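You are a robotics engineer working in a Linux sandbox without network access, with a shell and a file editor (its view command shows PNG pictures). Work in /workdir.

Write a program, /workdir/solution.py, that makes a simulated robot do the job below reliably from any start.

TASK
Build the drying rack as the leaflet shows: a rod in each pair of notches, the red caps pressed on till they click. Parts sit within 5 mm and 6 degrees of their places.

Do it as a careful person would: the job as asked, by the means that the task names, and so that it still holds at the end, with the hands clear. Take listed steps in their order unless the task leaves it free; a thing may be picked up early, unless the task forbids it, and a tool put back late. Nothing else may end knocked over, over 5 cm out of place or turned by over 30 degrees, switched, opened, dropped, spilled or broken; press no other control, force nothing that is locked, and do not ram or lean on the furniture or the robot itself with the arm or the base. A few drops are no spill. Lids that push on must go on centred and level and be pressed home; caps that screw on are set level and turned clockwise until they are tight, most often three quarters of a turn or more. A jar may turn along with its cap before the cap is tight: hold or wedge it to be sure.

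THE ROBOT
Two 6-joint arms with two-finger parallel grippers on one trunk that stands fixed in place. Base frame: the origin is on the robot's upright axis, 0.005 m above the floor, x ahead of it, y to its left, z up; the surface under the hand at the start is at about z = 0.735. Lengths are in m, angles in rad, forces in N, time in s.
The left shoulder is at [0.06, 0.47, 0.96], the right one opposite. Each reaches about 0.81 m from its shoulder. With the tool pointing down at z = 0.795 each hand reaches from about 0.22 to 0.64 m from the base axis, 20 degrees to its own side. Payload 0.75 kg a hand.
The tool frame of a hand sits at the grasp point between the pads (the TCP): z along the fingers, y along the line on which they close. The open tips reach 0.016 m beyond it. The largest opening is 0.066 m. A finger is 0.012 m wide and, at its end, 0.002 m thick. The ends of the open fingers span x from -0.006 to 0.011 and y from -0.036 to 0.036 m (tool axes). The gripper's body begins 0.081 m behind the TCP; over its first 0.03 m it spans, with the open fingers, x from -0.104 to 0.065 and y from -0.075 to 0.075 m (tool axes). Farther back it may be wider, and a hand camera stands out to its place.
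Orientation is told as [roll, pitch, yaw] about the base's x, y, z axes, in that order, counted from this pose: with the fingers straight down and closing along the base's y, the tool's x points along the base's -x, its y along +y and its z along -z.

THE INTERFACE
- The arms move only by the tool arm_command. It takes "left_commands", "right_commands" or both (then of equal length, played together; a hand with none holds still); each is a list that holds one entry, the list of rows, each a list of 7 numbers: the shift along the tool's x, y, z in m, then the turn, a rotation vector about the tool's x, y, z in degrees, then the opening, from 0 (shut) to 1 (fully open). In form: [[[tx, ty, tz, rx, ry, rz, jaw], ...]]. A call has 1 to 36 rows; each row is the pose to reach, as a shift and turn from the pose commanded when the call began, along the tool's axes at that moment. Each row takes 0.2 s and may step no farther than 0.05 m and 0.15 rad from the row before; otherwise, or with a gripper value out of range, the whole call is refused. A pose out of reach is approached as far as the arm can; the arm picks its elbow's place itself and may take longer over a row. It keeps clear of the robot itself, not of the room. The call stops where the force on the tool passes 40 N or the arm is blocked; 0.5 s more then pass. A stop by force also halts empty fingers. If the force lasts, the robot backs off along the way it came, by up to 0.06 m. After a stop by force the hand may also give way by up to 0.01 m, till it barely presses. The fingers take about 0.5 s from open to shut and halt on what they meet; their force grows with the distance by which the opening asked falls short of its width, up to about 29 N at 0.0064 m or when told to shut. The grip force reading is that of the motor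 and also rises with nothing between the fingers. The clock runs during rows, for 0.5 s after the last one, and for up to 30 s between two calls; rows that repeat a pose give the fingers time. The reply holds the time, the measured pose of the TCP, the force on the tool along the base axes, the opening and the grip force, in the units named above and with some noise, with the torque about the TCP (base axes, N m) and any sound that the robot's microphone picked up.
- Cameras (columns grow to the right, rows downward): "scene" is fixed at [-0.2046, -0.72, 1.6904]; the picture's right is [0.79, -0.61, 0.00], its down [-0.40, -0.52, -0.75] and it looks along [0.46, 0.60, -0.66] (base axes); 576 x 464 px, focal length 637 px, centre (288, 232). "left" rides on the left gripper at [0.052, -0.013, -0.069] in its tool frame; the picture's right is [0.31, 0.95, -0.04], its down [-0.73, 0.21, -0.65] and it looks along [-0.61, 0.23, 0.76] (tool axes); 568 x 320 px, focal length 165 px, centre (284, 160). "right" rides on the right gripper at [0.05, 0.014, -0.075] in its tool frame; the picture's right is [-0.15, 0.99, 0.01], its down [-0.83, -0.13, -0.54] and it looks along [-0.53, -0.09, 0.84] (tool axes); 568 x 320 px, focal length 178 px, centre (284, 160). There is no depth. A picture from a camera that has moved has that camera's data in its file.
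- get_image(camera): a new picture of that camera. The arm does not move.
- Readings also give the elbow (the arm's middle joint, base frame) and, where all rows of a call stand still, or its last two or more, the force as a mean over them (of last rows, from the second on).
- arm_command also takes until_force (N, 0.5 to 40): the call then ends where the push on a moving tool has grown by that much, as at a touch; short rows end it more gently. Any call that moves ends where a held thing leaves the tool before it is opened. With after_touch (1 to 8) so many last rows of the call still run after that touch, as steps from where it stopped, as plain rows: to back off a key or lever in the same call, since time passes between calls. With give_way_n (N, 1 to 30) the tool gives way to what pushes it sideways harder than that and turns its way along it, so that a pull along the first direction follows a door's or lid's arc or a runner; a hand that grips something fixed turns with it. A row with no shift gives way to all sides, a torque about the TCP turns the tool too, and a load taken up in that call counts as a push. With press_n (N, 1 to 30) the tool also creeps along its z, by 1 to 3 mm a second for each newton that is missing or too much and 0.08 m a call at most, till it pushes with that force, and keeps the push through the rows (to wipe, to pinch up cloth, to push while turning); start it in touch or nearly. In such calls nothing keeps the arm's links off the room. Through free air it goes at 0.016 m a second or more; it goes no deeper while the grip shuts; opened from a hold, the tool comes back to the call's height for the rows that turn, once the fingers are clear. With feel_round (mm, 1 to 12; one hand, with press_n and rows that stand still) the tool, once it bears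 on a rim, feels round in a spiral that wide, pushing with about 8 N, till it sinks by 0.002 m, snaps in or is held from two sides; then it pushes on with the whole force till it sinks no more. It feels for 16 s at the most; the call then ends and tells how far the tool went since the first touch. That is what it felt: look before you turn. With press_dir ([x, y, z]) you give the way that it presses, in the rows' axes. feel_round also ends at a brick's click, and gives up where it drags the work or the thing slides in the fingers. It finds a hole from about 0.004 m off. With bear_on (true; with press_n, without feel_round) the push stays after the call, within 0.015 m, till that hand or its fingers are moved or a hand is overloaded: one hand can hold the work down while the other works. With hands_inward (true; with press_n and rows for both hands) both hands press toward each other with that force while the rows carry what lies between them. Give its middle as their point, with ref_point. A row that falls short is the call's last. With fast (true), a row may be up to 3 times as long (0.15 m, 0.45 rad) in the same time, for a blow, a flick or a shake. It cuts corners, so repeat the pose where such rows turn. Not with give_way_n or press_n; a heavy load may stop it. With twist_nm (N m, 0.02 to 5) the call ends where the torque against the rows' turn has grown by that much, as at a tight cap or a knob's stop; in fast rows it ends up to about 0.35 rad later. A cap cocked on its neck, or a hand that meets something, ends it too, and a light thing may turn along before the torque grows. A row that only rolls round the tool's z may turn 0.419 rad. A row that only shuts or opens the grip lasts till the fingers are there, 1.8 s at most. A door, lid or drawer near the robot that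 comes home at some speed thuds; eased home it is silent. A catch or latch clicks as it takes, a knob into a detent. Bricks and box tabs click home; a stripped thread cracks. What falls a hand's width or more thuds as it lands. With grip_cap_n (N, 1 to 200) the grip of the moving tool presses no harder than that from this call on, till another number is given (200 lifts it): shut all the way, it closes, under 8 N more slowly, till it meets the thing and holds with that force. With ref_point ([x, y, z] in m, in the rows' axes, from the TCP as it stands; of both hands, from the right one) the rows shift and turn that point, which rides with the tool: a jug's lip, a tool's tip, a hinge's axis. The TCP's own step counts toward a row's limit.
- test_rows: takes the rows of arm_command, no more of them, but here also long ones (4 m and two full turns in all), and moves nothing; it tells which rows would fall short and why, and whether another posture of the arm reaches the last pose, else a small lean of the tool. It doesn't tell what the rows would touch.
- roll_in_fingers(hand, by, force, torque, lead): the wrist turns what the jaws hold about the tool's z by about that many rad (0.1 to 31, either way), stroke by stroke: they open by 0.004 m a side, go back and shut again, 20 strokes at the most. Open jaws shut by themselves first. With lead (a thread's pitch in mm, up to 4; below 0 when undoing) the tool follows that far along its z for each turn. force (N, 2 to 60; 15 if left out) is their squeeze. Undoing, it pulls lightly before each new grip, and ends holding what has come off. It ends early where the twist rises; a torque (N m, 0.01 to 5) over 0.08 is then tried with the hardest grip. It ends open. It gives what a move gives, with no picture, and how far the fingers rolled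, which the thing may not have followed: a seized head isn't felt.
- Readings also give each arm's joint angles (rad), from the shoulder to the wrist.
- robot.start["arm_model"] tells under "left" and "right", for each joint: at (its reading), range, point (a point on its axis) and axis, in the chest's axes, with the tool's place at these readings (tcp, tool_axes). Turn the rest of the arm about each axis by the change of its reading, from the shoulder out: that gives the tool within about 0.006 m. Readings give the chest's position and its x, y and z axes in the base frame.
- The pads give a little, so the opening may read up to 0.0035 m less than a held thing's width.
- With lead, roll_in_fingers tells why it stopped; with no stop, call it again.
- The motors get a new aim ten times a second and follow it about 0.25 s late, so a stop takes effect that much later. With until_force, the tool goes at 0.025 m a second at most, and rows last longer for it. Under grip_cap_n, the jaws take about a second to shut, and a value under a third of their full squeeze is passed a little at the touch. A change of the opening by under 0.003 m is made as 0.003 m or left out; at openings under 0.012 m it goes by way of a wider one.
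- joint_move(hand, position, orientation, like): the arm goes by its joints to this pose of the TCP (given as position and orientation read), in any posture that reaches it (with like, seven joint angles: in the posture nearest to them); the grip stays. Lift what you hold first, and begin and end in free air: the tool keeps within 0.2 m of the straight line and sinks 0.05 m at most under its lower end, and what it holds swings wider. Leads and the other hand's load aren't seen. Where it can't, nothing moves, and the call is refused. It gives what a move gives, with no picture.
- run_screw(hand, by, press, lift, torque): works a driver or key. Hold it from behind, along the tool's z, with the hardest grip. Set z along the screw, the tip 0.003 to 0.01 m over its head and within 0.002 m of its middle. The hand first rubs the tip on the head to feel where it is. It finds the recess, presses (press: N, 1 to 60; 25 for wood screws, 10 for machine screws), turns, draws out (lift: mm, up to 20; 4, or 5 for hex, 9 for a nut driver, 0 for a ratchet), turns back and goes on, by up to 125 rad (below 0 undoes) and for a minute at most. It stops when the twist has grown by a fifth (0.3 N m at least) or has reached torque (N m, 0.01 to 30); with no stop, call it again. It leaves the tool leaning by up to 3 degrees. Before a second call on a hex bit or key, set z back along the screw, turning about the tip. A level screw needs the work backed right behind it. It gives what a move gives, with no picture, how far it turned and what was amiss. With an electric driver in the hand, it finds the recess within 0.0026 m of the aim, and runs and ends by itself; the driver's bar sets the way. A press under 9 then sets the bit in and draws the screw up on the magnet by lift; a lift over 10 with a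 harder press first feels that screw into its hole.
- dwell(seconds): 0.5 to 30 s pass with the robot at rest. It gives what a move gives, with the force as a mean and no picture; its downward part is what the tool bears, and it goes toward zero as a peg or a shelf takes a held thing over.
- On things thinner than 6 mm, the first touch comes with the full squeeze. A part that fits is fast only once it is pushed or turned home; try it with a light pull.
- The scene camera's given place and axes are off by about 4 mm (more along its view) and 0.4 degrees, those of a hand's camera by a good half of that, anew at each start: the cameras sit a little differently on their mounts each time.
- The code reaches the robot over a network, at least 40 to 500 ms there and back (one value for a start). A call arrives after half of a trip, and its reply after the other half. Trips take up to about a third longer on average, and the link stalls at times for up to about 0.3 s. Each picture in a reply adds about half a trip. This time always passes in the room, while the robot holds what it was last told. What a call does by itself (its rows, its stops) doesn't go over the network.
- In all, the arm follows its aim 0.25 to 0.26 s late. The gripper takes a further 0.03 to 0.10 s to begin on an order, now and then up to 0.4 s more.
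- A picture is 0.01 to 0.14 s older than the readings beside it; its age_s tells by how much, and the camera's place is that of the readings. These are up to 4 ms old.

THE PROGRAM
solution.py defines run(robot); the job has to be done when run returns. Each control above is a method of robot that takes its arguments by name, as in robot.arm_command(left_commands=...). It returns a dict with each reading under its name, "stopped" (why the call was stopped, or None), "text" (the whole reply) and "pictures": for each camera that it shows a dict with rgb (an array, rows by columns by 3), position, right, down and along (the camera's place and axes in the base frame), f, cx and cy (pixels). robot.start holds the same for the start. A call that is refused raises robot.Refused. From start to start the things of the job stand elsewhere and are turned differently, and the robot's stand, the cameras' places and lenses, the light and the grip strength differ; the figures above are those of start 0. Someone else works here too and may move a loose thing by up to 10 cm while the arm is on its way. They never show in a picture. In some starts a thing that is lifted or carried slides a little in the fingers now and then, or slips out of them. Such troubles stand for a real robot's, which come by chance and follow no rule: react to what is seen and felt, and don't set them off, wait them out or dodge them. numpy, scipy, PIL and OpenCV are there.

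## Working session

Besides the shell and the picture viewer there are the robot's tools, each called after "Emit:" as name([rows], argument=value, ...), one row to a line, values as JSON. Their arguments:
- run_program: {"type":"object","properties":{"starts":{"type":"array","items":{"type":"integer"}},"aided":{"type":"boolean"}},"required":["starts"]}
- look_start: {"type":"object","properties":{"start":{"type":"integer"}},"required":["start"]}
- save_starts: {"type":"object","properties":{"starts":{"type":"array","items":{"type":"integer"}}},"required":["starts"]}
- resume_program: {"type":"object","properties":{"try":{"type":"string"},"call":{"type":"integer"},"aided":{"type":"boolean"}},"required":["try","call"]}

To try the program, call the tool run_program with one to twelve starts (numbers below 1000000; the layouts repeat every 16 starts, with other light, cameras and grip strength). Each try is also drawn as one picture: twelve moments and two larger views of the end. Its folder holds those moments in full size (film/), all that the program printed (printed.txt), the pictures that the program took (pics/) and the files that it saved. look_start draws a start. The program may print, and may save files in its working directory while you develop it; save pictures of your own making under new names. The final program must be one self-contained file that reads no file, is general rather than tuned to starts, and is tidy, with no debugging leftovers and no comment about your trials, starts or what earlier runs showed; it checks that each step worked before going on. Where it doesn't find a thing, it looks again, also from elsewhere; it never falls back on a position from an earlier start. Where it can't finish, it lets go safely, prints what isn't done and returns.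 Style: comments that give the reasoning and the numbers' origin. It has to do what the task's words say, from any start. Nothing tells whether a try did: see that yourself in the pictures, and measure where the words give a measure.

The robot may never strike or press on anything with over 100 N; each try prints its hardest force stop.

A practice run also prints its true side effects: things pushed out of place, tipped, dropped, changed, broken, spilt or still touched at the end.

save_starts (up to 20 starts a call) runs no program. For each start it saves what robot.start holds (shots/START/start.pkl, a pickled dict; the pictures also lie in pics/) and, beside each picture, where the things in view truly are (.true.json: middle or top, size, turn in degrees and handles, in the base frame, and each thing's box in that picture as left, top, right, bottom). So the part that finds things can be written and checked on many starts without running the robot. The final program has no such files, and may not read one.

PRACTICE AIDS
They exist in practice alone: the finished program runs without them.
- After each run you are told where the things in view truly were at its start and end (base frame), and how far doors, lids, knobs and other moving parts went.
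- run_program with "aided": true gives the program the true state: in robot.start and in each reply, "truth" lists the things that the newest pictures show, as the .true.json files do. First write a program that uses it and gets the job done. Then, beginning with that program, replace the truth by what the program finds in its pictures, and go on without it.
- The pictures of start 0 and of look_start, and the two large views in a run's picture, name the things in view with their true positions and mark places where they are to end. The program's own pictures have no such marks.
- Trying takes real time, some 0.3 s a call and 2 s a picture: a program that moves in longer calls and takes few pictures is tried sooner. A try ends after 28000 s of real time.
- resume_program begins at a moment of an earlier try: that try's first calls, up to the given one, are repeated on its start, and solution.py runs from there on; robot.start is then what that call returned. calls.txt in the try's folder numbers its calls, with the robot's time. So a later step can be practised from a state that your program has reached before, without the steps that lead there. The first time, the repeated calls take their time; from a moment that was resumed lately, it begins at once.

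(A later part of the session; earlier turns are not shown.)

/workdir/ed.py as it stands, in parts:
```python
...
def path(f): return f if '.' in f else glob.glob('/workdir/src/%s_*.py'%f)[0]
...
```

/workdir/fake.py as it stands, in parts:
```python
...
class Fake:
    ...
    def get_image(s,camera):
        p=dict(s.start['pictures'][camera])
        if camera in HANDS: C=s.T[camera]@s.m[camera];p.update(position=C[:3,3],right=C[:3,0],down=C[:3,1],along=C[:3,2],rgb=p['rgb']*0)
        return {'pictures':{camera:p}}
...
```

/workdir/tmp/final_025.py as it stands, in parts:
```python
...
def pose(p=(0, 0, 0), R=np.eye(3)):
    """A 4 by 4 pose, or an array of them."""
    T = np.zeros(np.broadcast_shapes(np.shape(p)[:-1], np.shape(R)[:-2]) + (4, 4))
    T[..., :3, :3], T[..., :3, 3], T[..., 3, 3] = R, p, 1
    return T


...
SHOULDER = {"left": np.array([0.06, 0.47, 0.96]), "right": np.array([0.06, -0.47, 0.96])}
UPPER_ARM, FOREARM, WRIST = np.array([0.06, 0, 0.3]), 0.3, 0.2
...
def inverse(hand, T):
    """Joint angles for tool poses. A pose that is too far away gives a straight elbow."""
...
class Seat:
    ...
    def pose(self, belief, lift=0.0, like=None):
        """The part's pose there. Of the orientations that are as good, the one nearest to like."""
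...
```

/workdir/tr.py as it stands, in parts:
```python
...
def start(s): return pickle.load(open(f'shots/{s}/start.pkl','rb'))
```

```bash
cd /workdir && cat src/k_job.py
```

```text
# ---------------------------------------------------------------- the job

class Job:
    def __init__(self, robot):
        self.belief = Belief()
        self.arms = Arms(robot, self.belief)
        self.eyes = Eyes(robot, self.belief, self.arms)
        self.hands = Hands(self.belief, self.arms, self.eyes)
        self.steps = rack(self.belief)
        self.seats = [seat for step in self.steps for seat in step]
        self.grips = {}
        self.troubles = Setback, robot.Refused, np.linalg.LinAlgError

    def survey(self):
        belief = self.belief
        self.eyes.calibrate()
        self.eyes.seek(LOOSE, 4)
        self.grips = {kind: Grips(belief, kind) for kind in LOOSE}

    def next_seat(self):
        """Each step is gone through twice: a hand may have brushed a neighbour, and later it can't be mended."""
        for step in self.steps:
            seat = min(step, key=lambda seat: (seat.checks, seat.part is None, -seat.pose(self.belief)[0, 3]))
            if seat.checks < 2:
                return seat
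        return None

    def choose(self, seat):
        """A loose part for the seat: the one in hand, else the nearest, and after setbacks the others in turn."""
        belief = self.belief
        seated = [other.part for other in self.seats]
        loose = [part for part in belief.known() if part.kind == seat.kind and part not in seated]
        if not loose:
            self.eyes.overview()
            self.eyes.seek([seat.kind], 16)
            raise Setback("a %s had to be searched for" % seat.kind)
        loose.sort(key=lambda part: min(norm(belief.middle(part) - shoulder) for shoulder in SHOULDER.values()))
        return next((part for part in loose if part.parent != "table"), loose[seat.setbacks // 2 % len(loose)])

    def empty_hands(self, but=None):
        for hand in HANDS:
            for part in self.belief.on(hand):
                if part is not but:
                    self.hands.lay_down(part, self.grips[part.kind])

    def bring(self, part, seat):
        # A cap is too small for two hands, and lies too low to be taken from the side, as a far post asks.
        # So it may stop over on the teeth of the upper rails.
        stops = [Seat("cap", [(rail, (x, 0, TOOTH))]) for x in np.convolve(NOTCHES, (0.5, 0.5), "valid")
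                 for rail in self.seats if part.kind == "cap" and rail.kind == "yellow rail"]
        grips = self.grips[part.kind]
        plan = Plan(self.belief, grips, part, seat, stops)
        for _ in range(10):
            if part.parent == "table" and part.kind == "cap":
                self.eyes.inspect(part)
            if part.parent not in HANDS:
                cost, hand, hold = plan.picking()
                if cost == np.inf:
                    break
                self.hands.pick(hand, part, grips, hold)
            cost, place, like = plan.setting()
            if plan.passing().min() < cost:
                self.hands.pass_over(part, grips, *plan.meeting())
            elif cost < np.inf:
                self.hands.fit(part, grips, place, like)
            else:  # it has slid into a hold that leads nowhere
                self.hands.lay_down(part, grips)
            if seat.part:
                return
        raise Setback("no way to bring the %s to its place" % part.kind, part)

    def is_home(self, seat):
        """Whether the pictures show a part in its seat. One that seems not to be is given a second look."""
        for cameras in ((*HANDS, "scene"), ()):
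            self.hands.measure(seat.part, seat, 1.2 * MM, cameras)
            if seat.holds_home(self.belief, seat.part):
                return True
            self.belief.unsettle(seat.part, 2)
        return False

    def fill(self, seat):
        """Does what is left to do for a seat, and checks it: by sight, or for a cap by its click."""
        belief, part = self.belief, seat.part or self.choose(seat)
        self.empty_hands(but=part)
        if part.parent is belief.base and seat.holds_home(belief, part):  # later pictures may have lifted a doubt
            seat.part = part
        if not seat.part:
            seat.clicks = self.arms.clicks
            self.bring(part, seat)
        elif seat.checks:
            belief.unsettle(part, 0.7)
        if seat.kind == "cap":
            if self.arms.clicks == seat.clicks:
                self.hands.press(part, seat, *Plan(belief, self.grips["cap"], part, seat).pressing())
            if self.arms.clicks == seat.clicks:
                raise Setback("the cap didn't click", part)
        elif not self.is_home(seat):
            seat.part, seat.checks = None, 0
            raise Setback("the %s isn't home" % seat.kind, part)
        seat.checks += 1

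    def forget(self, thing):
        thing.parent = None
        for seat in self.seats:
            if seat.part is thing or seat.part and None in seat.bearers:
                seat.part, seat.checks = None, 0

    def get_clear(self, hand):
        """After a setback: gives up a part that is gone, and moves off whatever the hand is close to."""
        belief, arms = self.belief, self.arms
        belief.bound_for[hand] = []
        for part in belief.on(hand):
            if not self.hands.holds(hand):
                self.forget(part)
        if hand in arms.astray:
            arms.anchor(hand)
        if not belief.on(hand) and not arms.jaws[hand]:
            arms.grip(hand, max(0.03, belief.opening[hand] + 0.01))
        room = Room(belief, hand)
        for _ in range(7):
            T = belief.where(hand)
            ways = np.array([shifted(T, 0.02 * EZ)] + [T @ pose(-0.02 * EZ)] * (not belief.on(hand)))
            q = inverse(hand, shifted(ways, -belief[hand, "stand"]))
            if room.gaps(belief.posture(hand))[0] > 0.012 or not in_range(q, 0).any():
                break
            arms.step(hand, ways[(room.gaps(q) + in_range(q, 0)).argmax()], 0)

    def take_stock(self, suspects):
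        """Checks everything in the scene camera, looks closely at what is in doubt, and searches for what is gone."""
        belief, eyes = self.belief, self.eyes
        for hand in HANDS:
            self.get_clear(hand)
        view = eyes.overview()
        belief.unsettle(belief.base, 3)
        if any(fit.support < eyes.TRUSTED for fit in eyes.study(view, [belief.base]).values()):
            eyes.find_base()
        fits = eyes.study(eyes.last["scene"], belief.known()[1:])
        for thing in {*suspects, *(thing for thing, fit in fits.items() if fit.share > 0.5 and fit.support < 0.35)}:
            # What bears other parts is covered and shaded by them, and they show that it is there.
            bears = any(seat.part and thing in seat.bearers for seat in self.seats)
            if thing.parent in HANDS:
                belief.unsettle(thing, 3)
                if eyes.look(thing.parent, [thing]).get(thing, 0) < eyes.TRUSTED:
                    self.hands.lay_down(thing, self.grips[thing.kind])
            elif thing.is_known and not eyes.confirm(thing, 0.25 if bears else 0.48):
                self.forget(thing)
        eyes.seek(LOOSE, 3)

    def work(self):
        """Fills seat after seat, and gives up only when one of them has brought a dozen setbacks."""
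        seat, suspects = self.seats[0], None
        while seat.setbacks <= 12:
            try:
                if not self.grips:
                    self.survey()
                elif suspects is not None:
                    self.take_stock(suspects)
                    if seat.setbacks % 4 == 3:  # a fresh grip may help where trying again hasn't
                        self.empty_hands()
                while self.next_seat():
                    seat = self.next_seat()
                    self.fill(seat)
                    if not self.next_seat():
                        self.take_stock(())
                return
            except self.troubles as error:
                print("Setback:", error.args[0])
                suspects = error.args[1:] if isinstance(error, Setback) else ()
                seat.setbacks += 1

    def leave(self):
        """Leaves nothing in the hands and both arms clear of the work, and tells what isn't done."""
        for _ in range(4):
            try:
                for hand in HANDS:
                    self.get_clear(hand)
                self.empty_hands()
                self.eyes.overview()
                break
            except self.troubles as error:
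                print("Setback:", error.args[0])
        undone = [seat.kind for seat in self.seats if not seat.checks]
        for kind in dict.fromkeys(undone):
            print("Not done: %d of the %d %ss." % (undone.count(kind), KIT[kind], kind))
        if not undone:
            print("The rack is built, and all caps have clicked.")


def run(robot):
    job = Job(robot)
    try:
        job.work()
    finally:
        job.leave()
```

```bash
cd /workdir && cat src/j_hands.py
```

```text
# ---------------------------------------------------------------- handling

class Hands:
    """Takes parts up, passes them over and sets them in, with a look before and after each move that matters."""

    NEAR = 0.023  # back from the grip by this much, the fingertips are just clear of a part

    def __init__(self, belief, arms, eyes):
        self.belief, self.arms, self.eyes = belief, arms, eyes

    def holds(self, hand):
        return self.belief.opening[hand] > 0.004

    def check_hold(self, hand, part):
        if not self.holds(hand):
            raise Setback("the %s has left the %s hand" % (part.kind, hand))

    def back_off(self, hand, opening):
        """Opens just enough, and leaves along the fingers."""
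        self.arms.ease(hand)
        self.arms.grip(hand, opening)
        self.belief.loosen(hand)
        T = self.belief.where(hand)
        for back in (self.NEAR, STANDOFF):
            self.arms.step(hand, T @ pose(-back * EZ), 0)

    def let_go(self, part, grips, parent, T, sigma):
        """The part is booked to its new place first, so that it isn't taken for lost if the hand snags on leaving."""
        hand = part.parent
        self.belief.put(part, parent, T, sigma)
        self.belief.bound_for[hand] = []
        self.back_off(hand, grips.opening)

    def take(self, hand, part, grips, hold):
        """Closes a hand on a part that lies somewhere or is held out by the other hand."""
        belief, arms = self.belief, self.arms

        def tool(back):
            return belief.where(part) @ hold @ pose(-back * EZ)

        def pinches():
            return pinch_gap(belief, grips, part, belief.where(hand)[None])[0] < 2.5 * MM

        wide = Room(belief, hand).gaps(inverse(hand, tool(STANDOFF)), Arms.FULL_OPENING)[0] > 0.012
        arms.grip(hand, Arms.FULL_OPENING if wide else grips.opening)
        arms.travel(hand, tool(STANDOFF))
        belief.unsettle(part)
        for _ in range(2):
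            if self.eyes.look(hand, [part]).get(part, 0) < Eyes.TRUSTED:
                raise Setback("the %s isn't where it was seen" % part.kind, part)
            arms.grip(hand, grips.opening)
            arms.settle(hand, tool(self.NEAR), 1.3 * MM, [PAD], 4)
        try:
            arms.step(hand, tool(0.006))  # the rest of the way slowly: a tray's rim may be in it
            arms.settle(hand, tool(0), MM, [PAD], 3)
            for rise in (MM, 2 * MM, 3 * MM):
                if pinches():
                    arms.step(hand, shifted(tool(0), rise * EZ))
            if pinches() or arms.off(hand, tool(0), [PAD]) > 3 * MM:
                raise Setback("the fingers don't get round the %s" % part.kind)
            arms.grip(hand, 0)
            # On a full grip the pads give by 1 to 2 mm, on a bare edge by more. The task allows for up to 3.5 mm.
            if not -0.5 * MM < grips.width - belief.opening[hand] < np.clip(len(part.snags), 2.4, 4) * MM:
                raise Setback("the fingers haven't closed squarely on the %s" % part.kind, part)
        except Setback:
            part.snags.append(tool(0))
            arms.trim[hand] *= 0.3  # what was learnt against an obstacle is wrong
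            self.back_off(hand, grips.opening)
            raise
        part.snags.clear()
        # Closing has centred the part and squared it between the pads.
        slip = gap(pose(PAD), inv(belief.where(hand)) @ tool(0) @ pose(PAD)) * (1, 0, 1, 0, 1, 0)
        T = belief.where(hand) @ advanced(pose(PAD), slip) @ pose(-PAD) @ inv(hold)
        belief.put(part, hand, T, spread((1.5, 0.8, 1.5), (0.6, 1.2, 0.6)), belief.where(hand))

    def pick(self, hand, part, grips, hold):
        if part.parent == "table":
            part.origin = self.belief.berth(part)
        self.eyes.stand_aside(OTHER[hand])
        self.take(hand, part, grips, hold)
        T = self.belief.where(hand)
        for by in way_out(self.belief, part):
            self.arms.step(hand, shifted(T, by))
        self.check_hold(hand, part)

    def lay_down(self, part, grips):
        """Lowers a held part until something bears it, and only then lets go."""
        belief, arms, hand = self.belief, self.arms, part.parent
        T = resting_place(belief, grips, part)
        tool = T @ inv(part.local)
        self.eyes.stand_aside(OTHER[hand])
        arms.travel(hand, shifted(tool, 0.05 * EZ))
        arms.settle(hand, shifted(tool, 0.025 * EZ), 1.5 * MM)
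        height, push = np.inf, 0
        while push < 4:
            height, before = belief.where(hand)[2, 3] - tool[2, 3], height
            push += 2 * (before - height < 1.5 * MM)
            arms.step(hand, shifted(tool, (height - 4 * MM) * EZ), push)
        self.let_go(part, grips, "table", T, spread(4, 3))

    def pass_over(self, part, grips, offer, hold):
        giver = part.parent
        self.eyes.stand_aside(OTHER[giver])
        self.arms.travel(giver, offer)
        self.check_hold(giver, part)
        self.belief.unsettle(part)
        for camera in ("scene", giver):
            self.eyes.look(camera, [part])
        self.take(OTHER[giver], part, grips, hold)
        self.back_off(giver, grips.opening + 0.008)

    def measure(self, part, seat, accuracy, cameras):
        """Looks, from more sides if need be, until it is known to within accuracy how a part stands to its seat."""
        belief, support = self.belief, {part: 0}
        mouths = np.c_[seat.points(belief), np.zeros(len(seat.mates))]
        around = [thing for thing in belief.on(belief.base) if apart(mouths, belief.balls(thing)) < 0.015]
        things = [thing for thing in dict.fromkeys([belief.base, *around, *seat.bearers]) if thing is not part] + [part]
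        for views_left in (3, 2, 1, 0):
            for camera in cameras:
                for thing, value in self.eyes.look(camera, things).items():
                    support[thing] = max(value, support.get(thing, 0))
            lift = np.clip(seat.misfit(belief, part)[0].mean(), 0, seat.hover)
            doubts = [(*np.linalg.eigh(belief.uncertainty(part, bearer, point)), point)
                      for bearer, point in zip(seat.bearers, seat.points(belief, min(lift, seat.ledges[0])))]
            variances, axes, worst = max(doubts, key=lambda doubt: doubt[0][2])
            # A bearer may be covered by now, or half in shadow, but it mustn't be plainly absent.
            unseen = [part] * int(support[part] < Eyes.TRUSTED) + [b for b in seat.bearers if support.get(b, 1) < 0.25]
            if not views_left or not unseen and variances[2] < (accuracy * (1.6 - 0.2 * views_left)) ** 2:
                break
            spots = np.r_[seat.points(belief, seat.ledges[0] if part.kind == "post" else min(lift, seat.ledges[0])),
                          [worst] * (len(doubts) - 1) or np.zeros((0, 3))]
            points = np.r_[(spots + np.linspace(-0.01, 0.03, 5)[:, None, None] * EZ).reshape(-1, 3),
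                           belief.landmarks(part)[::3]]
            cameras = []
            for hand in self.eyes.free_hands(worst):
                if self.eyes.vantage(hand, points, things, 0.11, lambda q, sight: -0.3 * abs(sight @ axes[:, 2])):
                    cameras = [hand]
                    break
        if unseen:
            raise Setback("the %s isn't where it should be" % unseen[0].kind, unseen[0])

    def sink(self, hand, part, seat, tool):
        """Lowers a part in short steps until it goes no farther: gently on a ledge or at home, firmly in between."""
        belief, push = self.belief, 0.0
        height = seat.misfit(belief, part)[0].mean()
        for _ in range(45):
            most = seat.force if 2 * MM < height < seat.ledges[-1] - 3 * MM else min(seat.force, 3)
            stride = np.clip(abs(height - np.r_[seat.ledges, 0]).min() - 2 * MM, 3 * MM, 14 * MM)
            self.arms.step(hand, tool(height - stride), min(push, most))
            self.check_hold(hand, part)
            height, before = seat.misfit(belief, part)[0].mean(), height
            if height < (seat.rest or -5 * MM):
                break
            if before - height > 1.5 * MM:
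                push *= 0.6 if height > 0.012 else 1
            elif push >= most:
                break
            else:
                push = 1.7 * push + 1.5

    def fit(self, part, grips, seat, like):
        """Carries a held part to its seat, lines it up by the pictures, pushes it home and lets go."""
        belief, arms, hand = self.belief, self.arms, part.parent
        miss = np.zeros(3)

        def tool(lift):
            return shifted(seat.pose(belief, lift, like), miss) @ inv(part.local)

        def line_up(lift):
            mouths = apply(inv(tool(lift)), seat.points(belief, lift))
            arms.settle(hand, tool(lift), 0.4 * seat.leeway, mouths)

        self.eyes.stand_aside(OTHER[hand])
        arms.travel(hand, tool(seat.hover))
        way_down = np.array([tool(seat.hover / 2), tool(0), tool(0) @ pose(-STANDOFF * EZ)])
        belief.bound_for[hand] = inverse(hand, way_down)
        for thing in {part, belief.base, *seat.bearers}:
            belief.unsettle(thing)
        self.measure(part, seat, 0.35 * seat.leeway, ("scene", hand))
        lift = seat.ledges[0] + 0.005
        for attempt in range(6):
            line_up(lift)
            belief.unsettle(part, 0.3)
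            self.measure(part, seat, 0.3 * seat.leeway, HANDS)
            line_up(lift)
            self.sink(hand, part, seat, tool)
            if seat.rest and arms.clicks > seat.clicks:
                break
            arms.ease(hand)
            for thing in {part, belief.base, *seat.bearers}:
                belief.unsettle(thing, 0.4)
            self.measure(part, seat, 1.5 * MM, HANDS)
            heights, aside, _ = seat.misfit(belief, part)
            # An end that is held a little high settles by itself, and far down a guide there's only the right way.
            down = heights.min() < seat.rest + 2.5 * MM and heights.max() < seat.rest + 4.5 * MM
            if down and aside < 3 * MM + 0.03 * seat.ledges[-1]:
                break
            # What the pictures get wrong they get wrong again, so each new try is aimed a little differently.
            miss = np.r_[DICE.normal(size=2), 0] * 0.3 * MM * attempt
            lift = 0.005 + min(seat.ledges[seat.ledges > heights.max() - 0.006], default=seat.ledges[0])
            if heights.max() < seat.ledges[-1] - 0.03 and aside < 5 * MM:
                lift = heights.max() + 0.01
            arms.step(hand, shifted(belief.where(hand), (lift - heights.min()) * EZ), 0)
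        else:
            raise Setback("the %s doesn't go in" % part.kind)
        # Let go of, it settles; which way round it lies makes no difference from here on.
        slide = (belief.where(part) - seat.pose(belief))[:3, 3] * (0.5, 0.5, 0)
        seat.part = part
        self.let_go(part, grips, belief.base, shifted(seat.pose(belief, 0.3 * seat.rest), slide), spread(0.8, 0.3))

    def press(self, part, seat, hand, touch):
        """Presses a cap with the fingertips, harder and harder until it clicks. The pads would slip on it.

        The tips stand 9 mm apart, just within its flat top: on a single point the post would lean away.
        """
        belief, arms = self.belief, self.arms

        def tool(height):
            return pose(np.r_[belief.middle(part)[:2], height]) @ touch

        def level():
            return belief.where(hand)[2, 3] - touch[2, 3]

        self.eyes.stand_aside(OTHER[hand])
        arms.travel(hand, tool(seat.pose(belief, seat.hover)[2, 3]))
        belief.unsettle(part, 0.7)
        for _ in range(2):
            if self.eyes.look(hand, [belief.base, part]).get(part, 1) < 0.33:
                raise Setback("the cap isn't on its post", part)
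            arms.grip(hand, 0.009 * belief.scale)
            arms.settle(hand, tool(belief.where(part)[2, 3] + 0.006), 1.5 * MM, [TIPS.mean(0)], 3)
        # The task tells of 5 to 25 N. The reading has the joints' friction in it, and at 40 N the arm stops by itself.
        for push in (0, 1, 2, 4, 8, 13, 17, 20, 23, 26, 29, 32, 35):
            arms.step(hand, tool(level() - 2.5 * MM), push)
            slid_off = level() < seat.pose(belief)[2, 3] - 0.005
            hard = norm(arms.reply[hand + "_wrist_force"]) > 34 + 2 * seat.setbacks
            if arms.clicks > seat.clicks or slid_off or hard:
                break
        arms.ease(hand)
        arms.step(hand, tool(level() + 0.035), 0)
        arms.grip(hand, Arms.FULL_OPENING)
        for thing in belief.on(belief.base):  # the posts have play in their sockets, and may lean anew
            belief.unsettle(thing, 0.7)
```

```bash
cd /workdir && cat > solution.py <<'EOF'
def run(robot):
    print(robot.start["text"][:1500])
    for k in ("left_position", "left_orientation", "left_joint angles", "stopped"):
        print(k, robot.start.get(k))
    robot.get_image(camera="scene")
    robot.get_image(camera="left")
EOF
cat src/i_plan.py
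```

```text
# ---------------------------------------------------------------- choosing grips

PAD = np.array([1.5, 0, 9.5]) * MM  # where on the pads a part is held: the tips then reach 6.5 mm past its middle
STANDOFF = 0.055                    # where a hand waits and looks, back along its fingers
TIPS = np.array([(x, y, 16) for x in (-4, 7) for y in (-1000, 1000)]) * MM  # y in half openings
# The gripper as a few balls (x, y, z, radius), to tell quickly whether two of them fit on one part.
GRIPPER = np.array([(1, 0, 6, 20), (0, 0, -20, 34), (0, 0, -55, 47), (0, 50, -94, 38), (0, -50, -94, 38),
                    (0, 0, -140, 58), (0, 0, -200, 60), (-80, 0, -115, 45), (48, 0, -77, 36)]) * MM


class Grips:
    """The ways to hold one kind of part, as poses of the tool in the part's frame, and the part's symmetries."""

    def __init__(self, belief, kind):
        shape = SHAPES[kind]
        across, down = rot(-90 * DEG * EY), rot(np.pi * EX)
        self.twins = pose(R=turns(EZ, np.arange(24) * np.pi / 12 if shape.is_round else [0, np.pi]))
        leans = range(-45, 46, 15)
        # Each spot: its place, how the tool stands to it, the leans, and by how many mm the grip may be shallower,
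        # to keep the tips off the bare table or a tray's rim. Posts and rods are taken between their cradles.
        if kind == "post":
            spots = [((0, 0, s), across, range(-42, 43, 7), 3.2) for s in (61, 68, 112, 126)]
        elif kind == "rod":
            spots = [((0, 0, s), across, leans, 3.2) for s in (0, 32, 64)]
            self.twins = np.r_[self.twins, self.twins @ pose(R=down)]
        elif kind == "cap":
            spots = [((0, 0, 12 + min(lean / 14, 3)), down, [lean], 3.5 - lean / 40) for lean in range(0, 90, 8)]
            spots += [((0, 0, 5), down, [134], 0)]  # for one that lies on its head
        else:  # from above, from the side and from below; the teeth are as high as the bar is wide
            spots = [((x, 0, 10.5), down, leans, 6.5 * (x < 70)) for x in (0, 36, 76)]
            spots += [((x, 0, 11), rot(90 * DEG * EX), leans, 0) for x in (-36, 0, 36)]
            spots += [((x, 0, 8), np.eye(3), (-30, 0, 30), 0) for x in (0, 76)]
        grips = []
        for spot, R, angles, shallower in spots:
            for lean, facing, rise in itertools.product(np.array(angles) * DEG, (0, np.pi), {0, shallower}):
                if not rise or kind == "cap" or abs(lean) < (1 if shape.is_round else 40) * DEG:
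                    dip = 4 * abs(np.sin(lean)) * (rise > 6)  # a leaning fingertip reaches lower with its corner
                    place = (np.array(spot) * belief.scale - (rise + dip) * R[:, 2]) * MM
                    grips.append((pose(place, R @ rot(lean * EY) @ rot(facing * EZ)) @ pose(-PAD),
                                  0.3 * np.sin(lean) ** 2 + bool(rise) * (1.5 if shape.is_round else 0.2)))
        self.width = shape.width * belief.scale
        self.opening = self.width + (0.013 if shape.paint == "wood" else 0.009)
        balls, edges = shape.balls * belief.scale, shape.edges[:, :3] * belief.scale
        grips = [grip for grip in grips if all(self.roomy(arm, grip[0], balls, edges) for arm in belief.limbs.values())]
        self.holds = np.array([H for H, _ in grips])
        lever = norm(apply(self.holds, [PAD])[:, 0] - balls[:, :3].mean(0))
        self.effort = np.array([cost for _, cost in grips]) + 5 * lever
        self.passing = np.array([self.shared(H).min(1) for H in self.holds])

    def roomy(self, arm, hold, balls, edges):
        """Whether only the pads touch a part that is held so."""
        links, edges = [hold] * 3, edges[abs(apply(inv(hold), edges)[:, 1]) > self.width / 2 + MM]
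        for limb in (limb for limb in arm if limb.link == 2):
            body = placed(limb.solid[None], limb.frame(links, self.width - 0.008))
            gaps = outside(body, edges) - 0.002 if limb.finger else outside(body, balls[:, :3]) - balls[:, 3] - 0.007
            if np.any(gaps < 0):
                return False
        return True

    def shared(self, hold):
        """The cost of taking a part over from that hold, by each hold and twin. Hands best come from opposite sides."""
        others = inv(hold) @ self.twins @ self.holds[:, None]
        balls = apply(others, GRIPPER[:, :3])
        gaps = (norm(balls[..., None, :] - GRIPPER[:, :3]) - GRIPPER[:, 3] - GRIPPER[:, 3:]).min((-1, -2))
        return np.where(gaps > 0.01, 2 + 0.4 * others[..., 2, 2] + np.exp(-gaps / 0.015), np.inf)


def way_out(belief, part):
    """Shifts that lift a part clear. One whose end lies under the robot's plate is first drawn out lengthwise."""
    balls = belief.balls(part)
    under = 0.215 - balls[:, 0].min()  # the plate reaches to 0.19 m
    along = unit((balls[balls[:, 0].argmax(), :3] - balls[balls[:, 0].argmin(), :3]) * (1, 1, 0) + 1e-4 * EX)
    if under < 0:
        return [0.025 * EZ, 0.06 * EZ]
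    out = under * (along / along[0] if along[0] > 0.6 else EX)
    return [0.017 * EZ, out + 0.017 * EZ, out + 0.06 * EZ]


def jaw_gap(tools, opening, points):
    """How far some points are from the fingers' ends and from the space between them."""
    jaws = solid([(x * MM, side * (opening / 2 + y * MM), z * MM)
                  for z, *xs, _, y in FINGER[:3] for x in xs for side in (-1, 1)])
    nearest = points[np.argsort(norm(points - tools[:, :3, 3].mean(0)))[:150]]
    return np.array([outside(jaws[None], local).min(initial=Room.FAR) for local in apply(inv(tools), nearest)])


def pinch_gap(belief, grips, part, tools):
    """How far the upper rails are from fingers that hold a cap. It is no wider than they are."""
    rails = [rail for rail in belief.on(belief.base) if rail.kind == "yellow rail" and part.kind == "cap"]
    edges = [apply(belief.where(rail), rail.shape.edges[:, :3] * belief.scale) for rail in rails]
    return jaw_gap(tools, grips.width - 3 * MM, np.concatenate(edges)) if rails else np.full(len(tools), Room.FAR)


def rate(belief, grips, hand, part, T, shifts, holds=None):
    """The cost of each hold and twin on a part at T: the hand comes and goes along its fingers, or with the shifts."""
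    spare = 1.0 if holds is None else 0.5  # a hold that is already taken isn't given up for a hair's breadth
    tools = T @ grips.twins @ (grips.holds if holds is None else holds)[:, None]
    stations = [tools @ pose(-back * EZ) for back in (0, 0.02, STANDOFF)] + [shifted(tools, by) for by in shifts]
    q = inverse(hand, shifted(np.array(stations), -belief[hand, "stand"]))
    read = q - belief[hand, "zero"]
    balls = belief.balls(part, T)
    tips = apply(tools, TIPS * (1, grips.opening / 2 + 0.002, 1))[..., 2].min(-1)
    floor = min((balls[:, 2] - balls[:, 3]).min(), belief.table + TRAY_FLOOR)
    ok = in_range(read, spare).all(0) & (abs(q - q[0]).max((0, -1)) < 0.9) & (tips > floor + 1.5 * MM * spare)
    gaps, room = np.full(ok.shape, Room.FAR), Room(belief, hand, [part], other_arm=False)
    least = (3 * spare - 2.5) * MM
    for postures in q:
        if ok.any():
            gaps[ok] = np.minimum(gaps[ok], room.gaps(postures[ok], grips.opening))
            ok &= gaps > least
    if ok.any():
        gaps[ok] = np.minimum(gaps[ok], pinch_gap(belief, grips, part, tools[ok]) - 3 * MM * spare)
        ok &= gaps > least
    # Tips below the trays' rims are a risk, and all the more where a rim was seen or they have met something.
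    low = np.square((belief.table + TRAY_RIM - tips) / 0.005).clip(0, 1) * (tips < belief.table + TRAY_RIM)
    costs = 0.4 * strain(read).max(0) + 1.5 * np.exp(-gaps.clip(0) / 0.004) + (0.7 + 3 * len(part.snags)) * low
    if ok.any() and part.rims is not None:
        costs[ok] += (3 - jaw_gap(tools[ok], grips.opening, part.rims) / MM).clip(0) * (0.5 + low[ok])
    for snag in part.snags:
        unlike = norm(tools[..., :3, 3] - snag[:3, 3]) + 0.02 * norm(np.cross(tools[..., :3, 1], snag[:3, 1]))
        costs += 1.5 * (unlike < 0.015)
    return np.where(ok, costs, np.inf)


def resting_place(belief, grips, part):
    """A pose to lay a held part down in: the one it came from, where it can't roll, or else a free spot near that."""
    rests = sized(np.array(part.shape.lying + part.shape.tumbled), belief.scale)
    solids = belief.solids(belief.on("table"))
    for scatter in np.linspace(0, 0.5, 200):
        x, y = (part.origin[:2, 3] + scatter * DICE.normal(size=2)).clip((0.25, -0.65), (0.72, 0.65))
        z = belief.table + 0.02 + min(scatter, 0.02)  # higher, if the part has slid and the tips stand out below it
        berth = pose((x, y, z), rot(8 * scatter * DICE.normal() * EZ) @ part.origin[:3, :3])
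        for T in berth @ rests:
            balls = belief.balls(part, T)
            if np.all(outside(solids, balls[:, :3]) > balls[:, 3] + 3 * MM):
                costs = rate(belief, grips, part.parent, part, T, [0.05 * EZ], inv(part.local)[None])[0]
                if costs.min() < 5 + 100 * scatter:
                    return T @ grips.twins[costs.argmin()]
    raise Setback("no place to lay the %s down" % part.kind)


def best(costs):
    return np.unravel_index(np.argmin(costs), costs.shape)


class Plan:
    """The cheapest way to bring a part to a seat: which hand holds it how, and where it changes hands.

    stops are places where it may be set down on the way, to be taken anew.
    """

    def __init__(self, belief, grips, part, seat, stops=()):
        self.belief, self.grips, self.part, self.seat = belief, grips, part, seat
        # After a setback chance has a say, so that the same thing isn't tried again and again.
        effort = grips.effort + min(1.5, 0.4 * seat.setbacks) * DICE.random(len(grips.holds))
        at = {place: {hand: self.placing(hand, place).min(1) for hand in HANDS} for place in (seat, *stops)}
        self.onward = {seat: 0}                                  # the cost still to come from each place
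        self.to_go = {hand: effort + np.inf for hand in HANDS}   # and from each hold
        for _ in range(4):
            self.to_go = {hand: effort + np.min([(grips.passing + self.to_go[OTHER[hand]]).min(1),
                                                 *(at[place][hand] + cost for place, cost in self.onward.items())], 0)
                          for hand in HANDS}
            for stop in stops:
                self.onward[stop] = 1 + min((at[stop][hand] + self.to_go[hand]).min() for hand in HANDS)

    def placing(self, hand, seat, holds=None):
        """A hold is the better, the nearer its camera is to where the part goes in, and if it sees that place."""
        belief = self.belief
        T = seat.pose(belief, seat.rest)
        lifts = np.linspace(0, seat.hover - seat.rest, int(seat.hover / 0.04) + 2)[1:, None] * EZ
        tools = T @ (self.grips.holds if holds is None else holds)
        rays = apply(inv(tools), seat.points(belief, -0.01)) - belief.mount[hand][:3, 3]
        # The picture is clear from its upper edge to the fingertips.
        blind = np.all((rays[..., 0] > 0.15 * rays[..., 2]) | (rays[..., 0] < -0.5 * rays[..., 2]), 1)
        sight = (0.012 * norm(rays).max(1) + 0.001 * blind * (len(seat.mates) == 1)) / seat.leeway
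        return rate(belief, self.grips, hand, self.part, T, lifts, holds) + sight[:, None]

    def picking(self):
        """Cost, hand and hold for taking the part up."""
        belief, grips, T, choices = self.belief, self.grips, self.belief.where(self.part), []
        for hand in HANDS:
            costs = rate(belief, grips, hand, self.part, T, way_out(belief, self.part))
            # No hold takes a cap from its head to its post. It is laid on its side first.
            to_go = grips.effort if self.part.kind == "cap" and T[2, 2] < -0.7 else self.to_go[hand]
            costs += to_go[:, None] + min(0.6, 0.2 * self.seat.setbacks) * DICE.random(costs.shape)
            i, j = best(costs)
            choices.append((costs[i, j], hand, grips.twins[j] @ grips.holds[i]))
        return min(choices, key=lambda choice: choice[0])

    def setting(self):
        """Cost, place and the part's orientation for setting it down with the hold that it is in."""
        places = list(self.onward)
        costs = np.array([self.placing(self.part.parent, place, inv(self.part.local)[None])[0] + self.onward[place]
                          for place in places])
        i, j = best(costs)
        return costs[i, j], places[i], (places[i].pose(self.belief) @ self.grips.twins[j])[:3, :3]

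    def pressing(self):
        """The hand, and its pose that sets the lowest edge of the fingertips on a cap, as steeply as can be."""
        belief, grips, choices = self.belief, self.grips, []
        R = grips.holds[grips.holds[:, 2, 2] < 0, :3, :3]
        edge = TIPS.mean(0) - 5.5 * MM * (6 * R[:, 2, :1]).clip(-1, 1) * EX
        touches = pose(CAP_HEIGHT * MM * belief.scale * EZ, R) @ pose(-edge)
        for hand in HANDS:
            costs = rate(belief, grips, hand, self.part, self.seat.pose(belief), [self.seat.hover * EZ], touches)
            costs += 2 * R[:, 2, :1] ** 2 + 0.3 * self.seat.setbacks * DICE.random(costs.shape)
            i, j = best(costs)
            choices.append((costs[i, j], hand, grips.twins[j] @ touches[i]))
        cost, hand, touch = min(choices, key=lambda choice: choice[0])
        if cost == np.inf:
            raise Setback("no hand reaches the top of the cap")
        return hand, touch

    def passing(self):
        return self.grips.shared(inv(self.part.local)) + self.to_go[OTHER[self.part.parent]][:, None]

    def meeting(self):
        """Where the giving hand holds the part out, and the taking hand's hold: low, over the middle of the table."""
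        belief, part, n = self.belief, self.part, 2500
        giver, taker = part.parent, OTHER[part.parent]
        costs = self.passing()
        i, j = np.unravel_index(np.argsort(costs, None)[:80], costs.shape)
        holds = self.grips.twins[j] @ self.grips.holds[i]
        spots = DICE.uniform((0.3, -0.15, 0.08), (0.55, 0.15, 0.36), (n, 3)) + belief.table * EZ
        lean, roll = DICE.normal(size=(2, n, 3))
        R = axes_along(unit(spots - SHOULDER[giver]) - 0.3 * EZ + 0.5 * lean, roll)
        offers = pose(spots - R @ belief.balls(part, part.local)[:, :3].mean(0), R)
        q = inverse(giver, shifted(offers, -belief[giver, "stand"]))
        keep = np.flatnonzero(in_range(q - belief[giver, "zero"]))[:700]
        keep = keep[Room(belief, giver, other_arm=False).gaps(q[keep]) > 0.035]
        tools = {giver: offers[keep, None], taker: offers[keep, None] @ part.local @ holds}
        total = costs[i, j] + (2 * norm(spots[keep] - belief.middle(belief.base))
                               + 0.06 * abs(q[keep] - belief.posture(giver)).max(1))[:, None]
        for hand in HANDS:
            read = inverse(hand, np.array([tools[hand], tools[hand] @ pose(-STANDOFF * EZ)])) - belief[hand, "zero"]
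            smooth = in_range(read).all(0) & (abs(read[0] - read[1]).max(-1) < 0.6)
            total = total + np.where(smooth, 0.5 * strain(read).max(0), np.inf)
        room = Room(belief, taker, [part], other_arm=False)
        fixed = room.balls
        for a, b in zip(*np.unravel_index(np.argsort(total, None)[:300], total.shape)):
            way = inverse(taker, np.array([tools[taker][a, b] @ pose(-back * EZ) for back in (0, STANDOFF)]))
            room.balls = fixed
            if total[a, b] < np.inf and room.gaps(way, Arms.FULL_OPENING).min() > 0.03:
                room.balls = belief.arm_balls(giver, q[keep[a]])
                if room.gaps(way, self.grips.opening).min() > 0.012:
                    return offers[keep[a]], holds[b]
        raise Setback("no room to pass the %s from hand to hand" % part.kind)
```

Emit:
resume_program(try="026_start176", call=1167)

```text
start 176: the program ran to its end; ended at 1902 s after 2 calls; force stops 0; side effects: rack rod is still touched; picture: runs/027_start176/film.png
truly, at the start (base frame, m): drying rack base middle [0.42, 0.141, 0.756], turned -74.0 degrees; wooden rack post middle [0.628, -0.138, 0.754], turned -168.0 degrees; wooden rack post middle [0.593, -0.145, 0.754], turned -168.0 degrees; wooden rack post middle [0.558, -0.152, 0.754], turned -168.0 degrees; wooden rack post middle [0.523, -0.159, 0.754], turned -168.0 degrees; teal notched rail middle [0.483, -0.165, 0.75], turned -168.0 degrees; teal notched rail middle [0.406, -0.186, 0.75], turned -169.0 degrees; wooden drying rod middle [0.306, 0.532, 0.753], turned 105.0 degrees; wooden drying rod middle [0.314, 0.503, 0.753], turned -75.0 degrees; wooden drying rod middle [0.321, 0.474, 0.753], turned -75.0 degrees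; wooden drying rod middle [0.329, 0.445, 0.753], turned -75.0 degrees; yellow notched rail middle [0.37, -0.188, 0.75], turned -168.0 degrees; yellow notched rail middle [0.445, -0.172, 0.75], turned -168.0 degrees; wooden drying rod middle [0.337, 0.416, 0.753], turned -75.0 degrees; wooden drying rod middle [0.345, 0.387, 0.753], turned -75.0 degrees; wooden drying rod middle [0.352, 0.358, 0.753], turned -75.0 degrees
truly, at the end (base frame, m): drying rack base middle [0.42, 0.141, 0.756], turned -74.0 degrees; wooden rack post middle [0.313, 0.232, 0.843], turned 57.0 degrees; wooden rack post middle [0.378, 0.006, 0.843], turned 85.0 degrees; wooden rack post middle [0.461, 0.275, 0.843], turned -178.0 degrees; wooden rack post middle [0.526, 0.049, 0.843], turned 68.0 degrees; teal notched rail middle [0.388, 0.253, 0.846], turned 106.0 degrees; teal notched rail middle [0.452, 0.028, 0.846], turned 106.0 degrees; wooden drying rod middle [0.469, 0.153, 0.854], turned 16.0 degrees; wooden drying rod middle [0.436, 0.146, 0.854], turned -164.0 degrees; wooden drying rod middle [0.404, 0.135, 0.854], turned -164.0 degrees; wooden drying rod middle [0.371, 0.127, 0.854], turned -164.0 degrees; yellow notched rail middle [0.453, 0.028, 0.921], turned 106.0 degrees; yellow notched rail middle [0.387, 0.254, 0.921], turned 106.0 degrees; wooden drying rod middle [0.469, 0.156, 0.929], turned -164.0 degrees; wooden drying rod middle [0.437, 0.146, 0.929], turned -164.0 degrees; wooden drying rod middle [0.405, 0.135, 0.929], turned -164.0 degrees
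t: 1900.9
left_position: [0.187, 0.5494, 1.0452]
left_orientation: [0.441, 0.754, -1.985]
left_wrist_force: [0.9, -0.5, 1.4]
left_moment: [-0.03, -0.04, -0.03]
left_opening: 0.0097
left_grip_force: 33.0
left_joint angles: [0.719, -1.381, 0.0, 2.606, -0.803, 1.587, -1.599]
left_elbow: [-0.1531, 0.656, 1.0751]
left hand out of reach, approached as far as the arm can: row 33 (row 33: the arm would meet the robot's body; short by 0.007 m and 0.087 rad)
right_position: [0.5396, -0.5978, 0.9868]
right_orientation: [0.017, 0.014, 2.248]
right_wrist_force: [4.9, -1.0, 1.1]
right_moment: [-0.02, -0.06, 0.03]
right_opening: 0.066
right_grip_force: 0.1
right_joint angles: [-0.251, 0.499, 0.0, 1.098, -0.023, 1.541, -2.501]
right_elbow: [0.2502, -0.5189, 1.1951]
left joints allow a turn about the tool's z of: [1.92, -5.585]
chest position: [-0.0001, -0.0001, 0.9601]
chest axes: [[1.0, 0.0, 0.0], [0.0, 1.0, 0.0], [0.0, 0.0, 1.0]]
left_position [0.187, 0.5494, 1.0452]
left_orientation [0.441, 0.754, -1.985]
left_joint angles [0.719, -1.381, 0.0, 2.606, -0.803, 1.587, -1.599]
stopped None
```

```bash
cd /workdir && cat > tmp/chk.py <<'EOF'
import sys; sys.path.insert(0,'tmp')
from final_025 import *
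R = Rotation.from_euler("xyz", [0.441, 0.754, -1.985]).as_matrix()
T = pose([0.187, 0.5494, 1.0452], R @ np.diag([-1.0, 1, -1]))
print(inverse("left",T).round(3), (T[:3,3]-WRIST*T[:3,2]-SHOULDER['left']).round(4))
EOF
OMP_NUM_THREADS=1 python tmp/chk.py; grep -n "in_range\|strain(\|in_workspace\|TRUNK" src/*.py; sed -n '/def posture/,/def camera/p' src/d_belief.py; cat ed.py build.py
```

```text
[ 2.741 -1.372  2.607 -0.908  2.25  -1.852] [-0.001   0.0004  0.217 ]
src/b_arm.py:47:def in_range(q, spare=1.0):
src/b_arm.py:51:def strain(q):
src/b_arm.py:132:TRUNK = np.array([box((-0.3, -0.63, 0.78), (0.19, 0.63, 0.835)), box((-0.15, -0.05, 0.8), (0.05, 0.05, 1.4))])
src/d_belief.py:221:        return np.concatenate([TRUNK[:0]] + [placed(thing.shape.solids, self.where(thing), self.scale, -0.3 * MM)
src/d_belief.py:229:        return np.concatenate([*solids, TRUNK])
src/f_motion.py:21:        self.solids = TRUNK
src/f_motion.py:23:            self.solids = np.concatenate([TRUNK, belief.solids([belief.base])[:1], belief.leaflet])
src/f_motion.py:79:            q = q[in_range(q, 0.3) & in_workspace(forward(hand, q)[2]) & clear(q)]
src/f_motion.py:84:def in_workspace(tools):
src/g_looking.py:68:        keep = in_range(q) & in_workspace(tools) & (tools[:, 2, 3] > belief.table + 0.07)
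src/g_looking.py:75:        ease = -1.5 * distance - 0.04 * abs(q - belief.posture(hand)).max(1) - 0.05 * strain(q)
src/i_plan.py:106:    ok = in_range(read, spare).all(0) & (abs(q - q[0]).max((0, -1)) < 0.9) & (tips > floor + 1.5 * MM * spare)
src/i_plan.py:118:    costs = 0.4 * strain(read).max(0) + 1.5 * np.exp(-gaps.clip(0) / 0.004) + (0.7 + 3 * len(part.snags)) * low
src/i_plan.py:231:        keep = np.flatnonzero(in_range(q - belief[giver, "zero"]))[:700]
src/i_plan.py:238:            smooth = in_range(read).all(0) & (abs(read[0] - read[1]).max(-1) < 0.6)
src/i_plan.py:239:            total = total + np.where(smooth, 0.5 * strain(read).max(0), np.inf)
src/k_job.py:126:            if room.gaps(belief.posture(hand))[0] > 0.012 or not in_range(q, 0).any():
src/k_job.py:128:            arms.step(hand, ways[(room.gaps(q) + in_range(q, 0)).argmax()], 0)
    def posture(self, hand):
        return self.reading[hand] + self.sag(hand, self.reading[hand])

    def reading_for(self, hand, T):
        """What the joints will read when the tool truly is at T."""
        q = inverse(hand, shifted(T @ inv(nudge(self[hand, "play"])), -self[hand, "stand"]))
        return q - self.sag(hand, q - self[hand, "zero"])

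    def read(self, hand, q):
        """Takes in new joint angles. The farther the arm went, the less is known of its play."""
        keep = np.exp(-norm(q - self.reading.get(hand, q)) / 0.4)
        s = self.slot[hand, "play"]
        self.x[s] *= keep
        self.P[s] *= keep
        self.P[:, s] *= keep
        self.P[s, s] += np.diag((1 - keep ** 2) * self.PLAY ** 2)
        self.reading[hand] = q

    def frame(self, what):
        """The pose of the table, a tool or a thing, and how it shifts and turns with the state."""
        J = np.zeros((6, len(self.x)))
        if what == "table":
            J[2, self.slot["table"]] = 1
            return pose(self.table * EZ), J
        if what in HANDS:
            q = self.posture(what)
            joints = jacobian(what, q)
            J[:, self.slot[what, "zero"]], J[:, self.slot[what, "sag"]] = joints, joints * joints[2]
            J[:3, self.slot[what, "stand"]] = np.eye(3)
            return self.child(shifted(forward(what, q)[2], self[what, "stand"]), J, (what, "play"))
        return self.child(*self.frame(what.parent), what, what.local)

    def child(self, T, J, name, local=np.eye(4)):
        C = T @ local @ nudge(self[name])
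        J = carried(J, C[:3, 3] - T[:3, 3])
        J[:, self.slot[name]] = both(C[:3, :3])
        return C, J

    def camera(self, name):
"""from ed import *: sub(file, old, new) / cut(file, start, end, new)"""
import glob
def path(f): return f if '.' in f else glob.glob('/workdir/src/%s_*.py'%f)[0]
def sub(f,a,b):
    s=open(path(f)).read();assert s.count(a)==1,(f,s.count(a),a);open(path(f),'w').write(s.replace(a,b))
def cut(f,a,e,b):
    s=open(path(f)).read();assert s.count(a)==1,(f,s.count(a),a);i=s.index(a);j=s.index(e,i+1) if e else len(s)
    open(path(f),'w').write(s[:i]+b+s[j:])
"""build.py            -> final file
build.py dev [STOP=n] [MAXSET=n] [resume=RUN:START:CALL] [extra.py]"""
import sys,glob,base64,zlib
def source(dev,last='y'):
    fs=sorted(glob.glob('/workdir/src/[a-%s]_*.py'%last))
    s=''.join(open(f).read() for f in fs)
    for d in dev:
        if d.startswith('resume='):
            r,st,c=d[7:].split(':');f=glob.glob('/workdir/runs/%03d_start%s*/c%05d.pkl'%(int(r),st,int(c)))[0]
            s+='\nRESUME=%r\n'%base64.b64encode(zlib.compress(open(f,'rb').read()))
        elif '=' in d: s+='\n'+d+'\n'
        else: s+='\n\n'+open('/workdir/'+('dev/log.py' if d=='dev' else d)).read()
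    return s
if __name__=='__main__':
    s=source(sys.argv[1:],'z');compile(s,'solution.py','exec')
    open('/workdir/solution.py','w').write(s)
```

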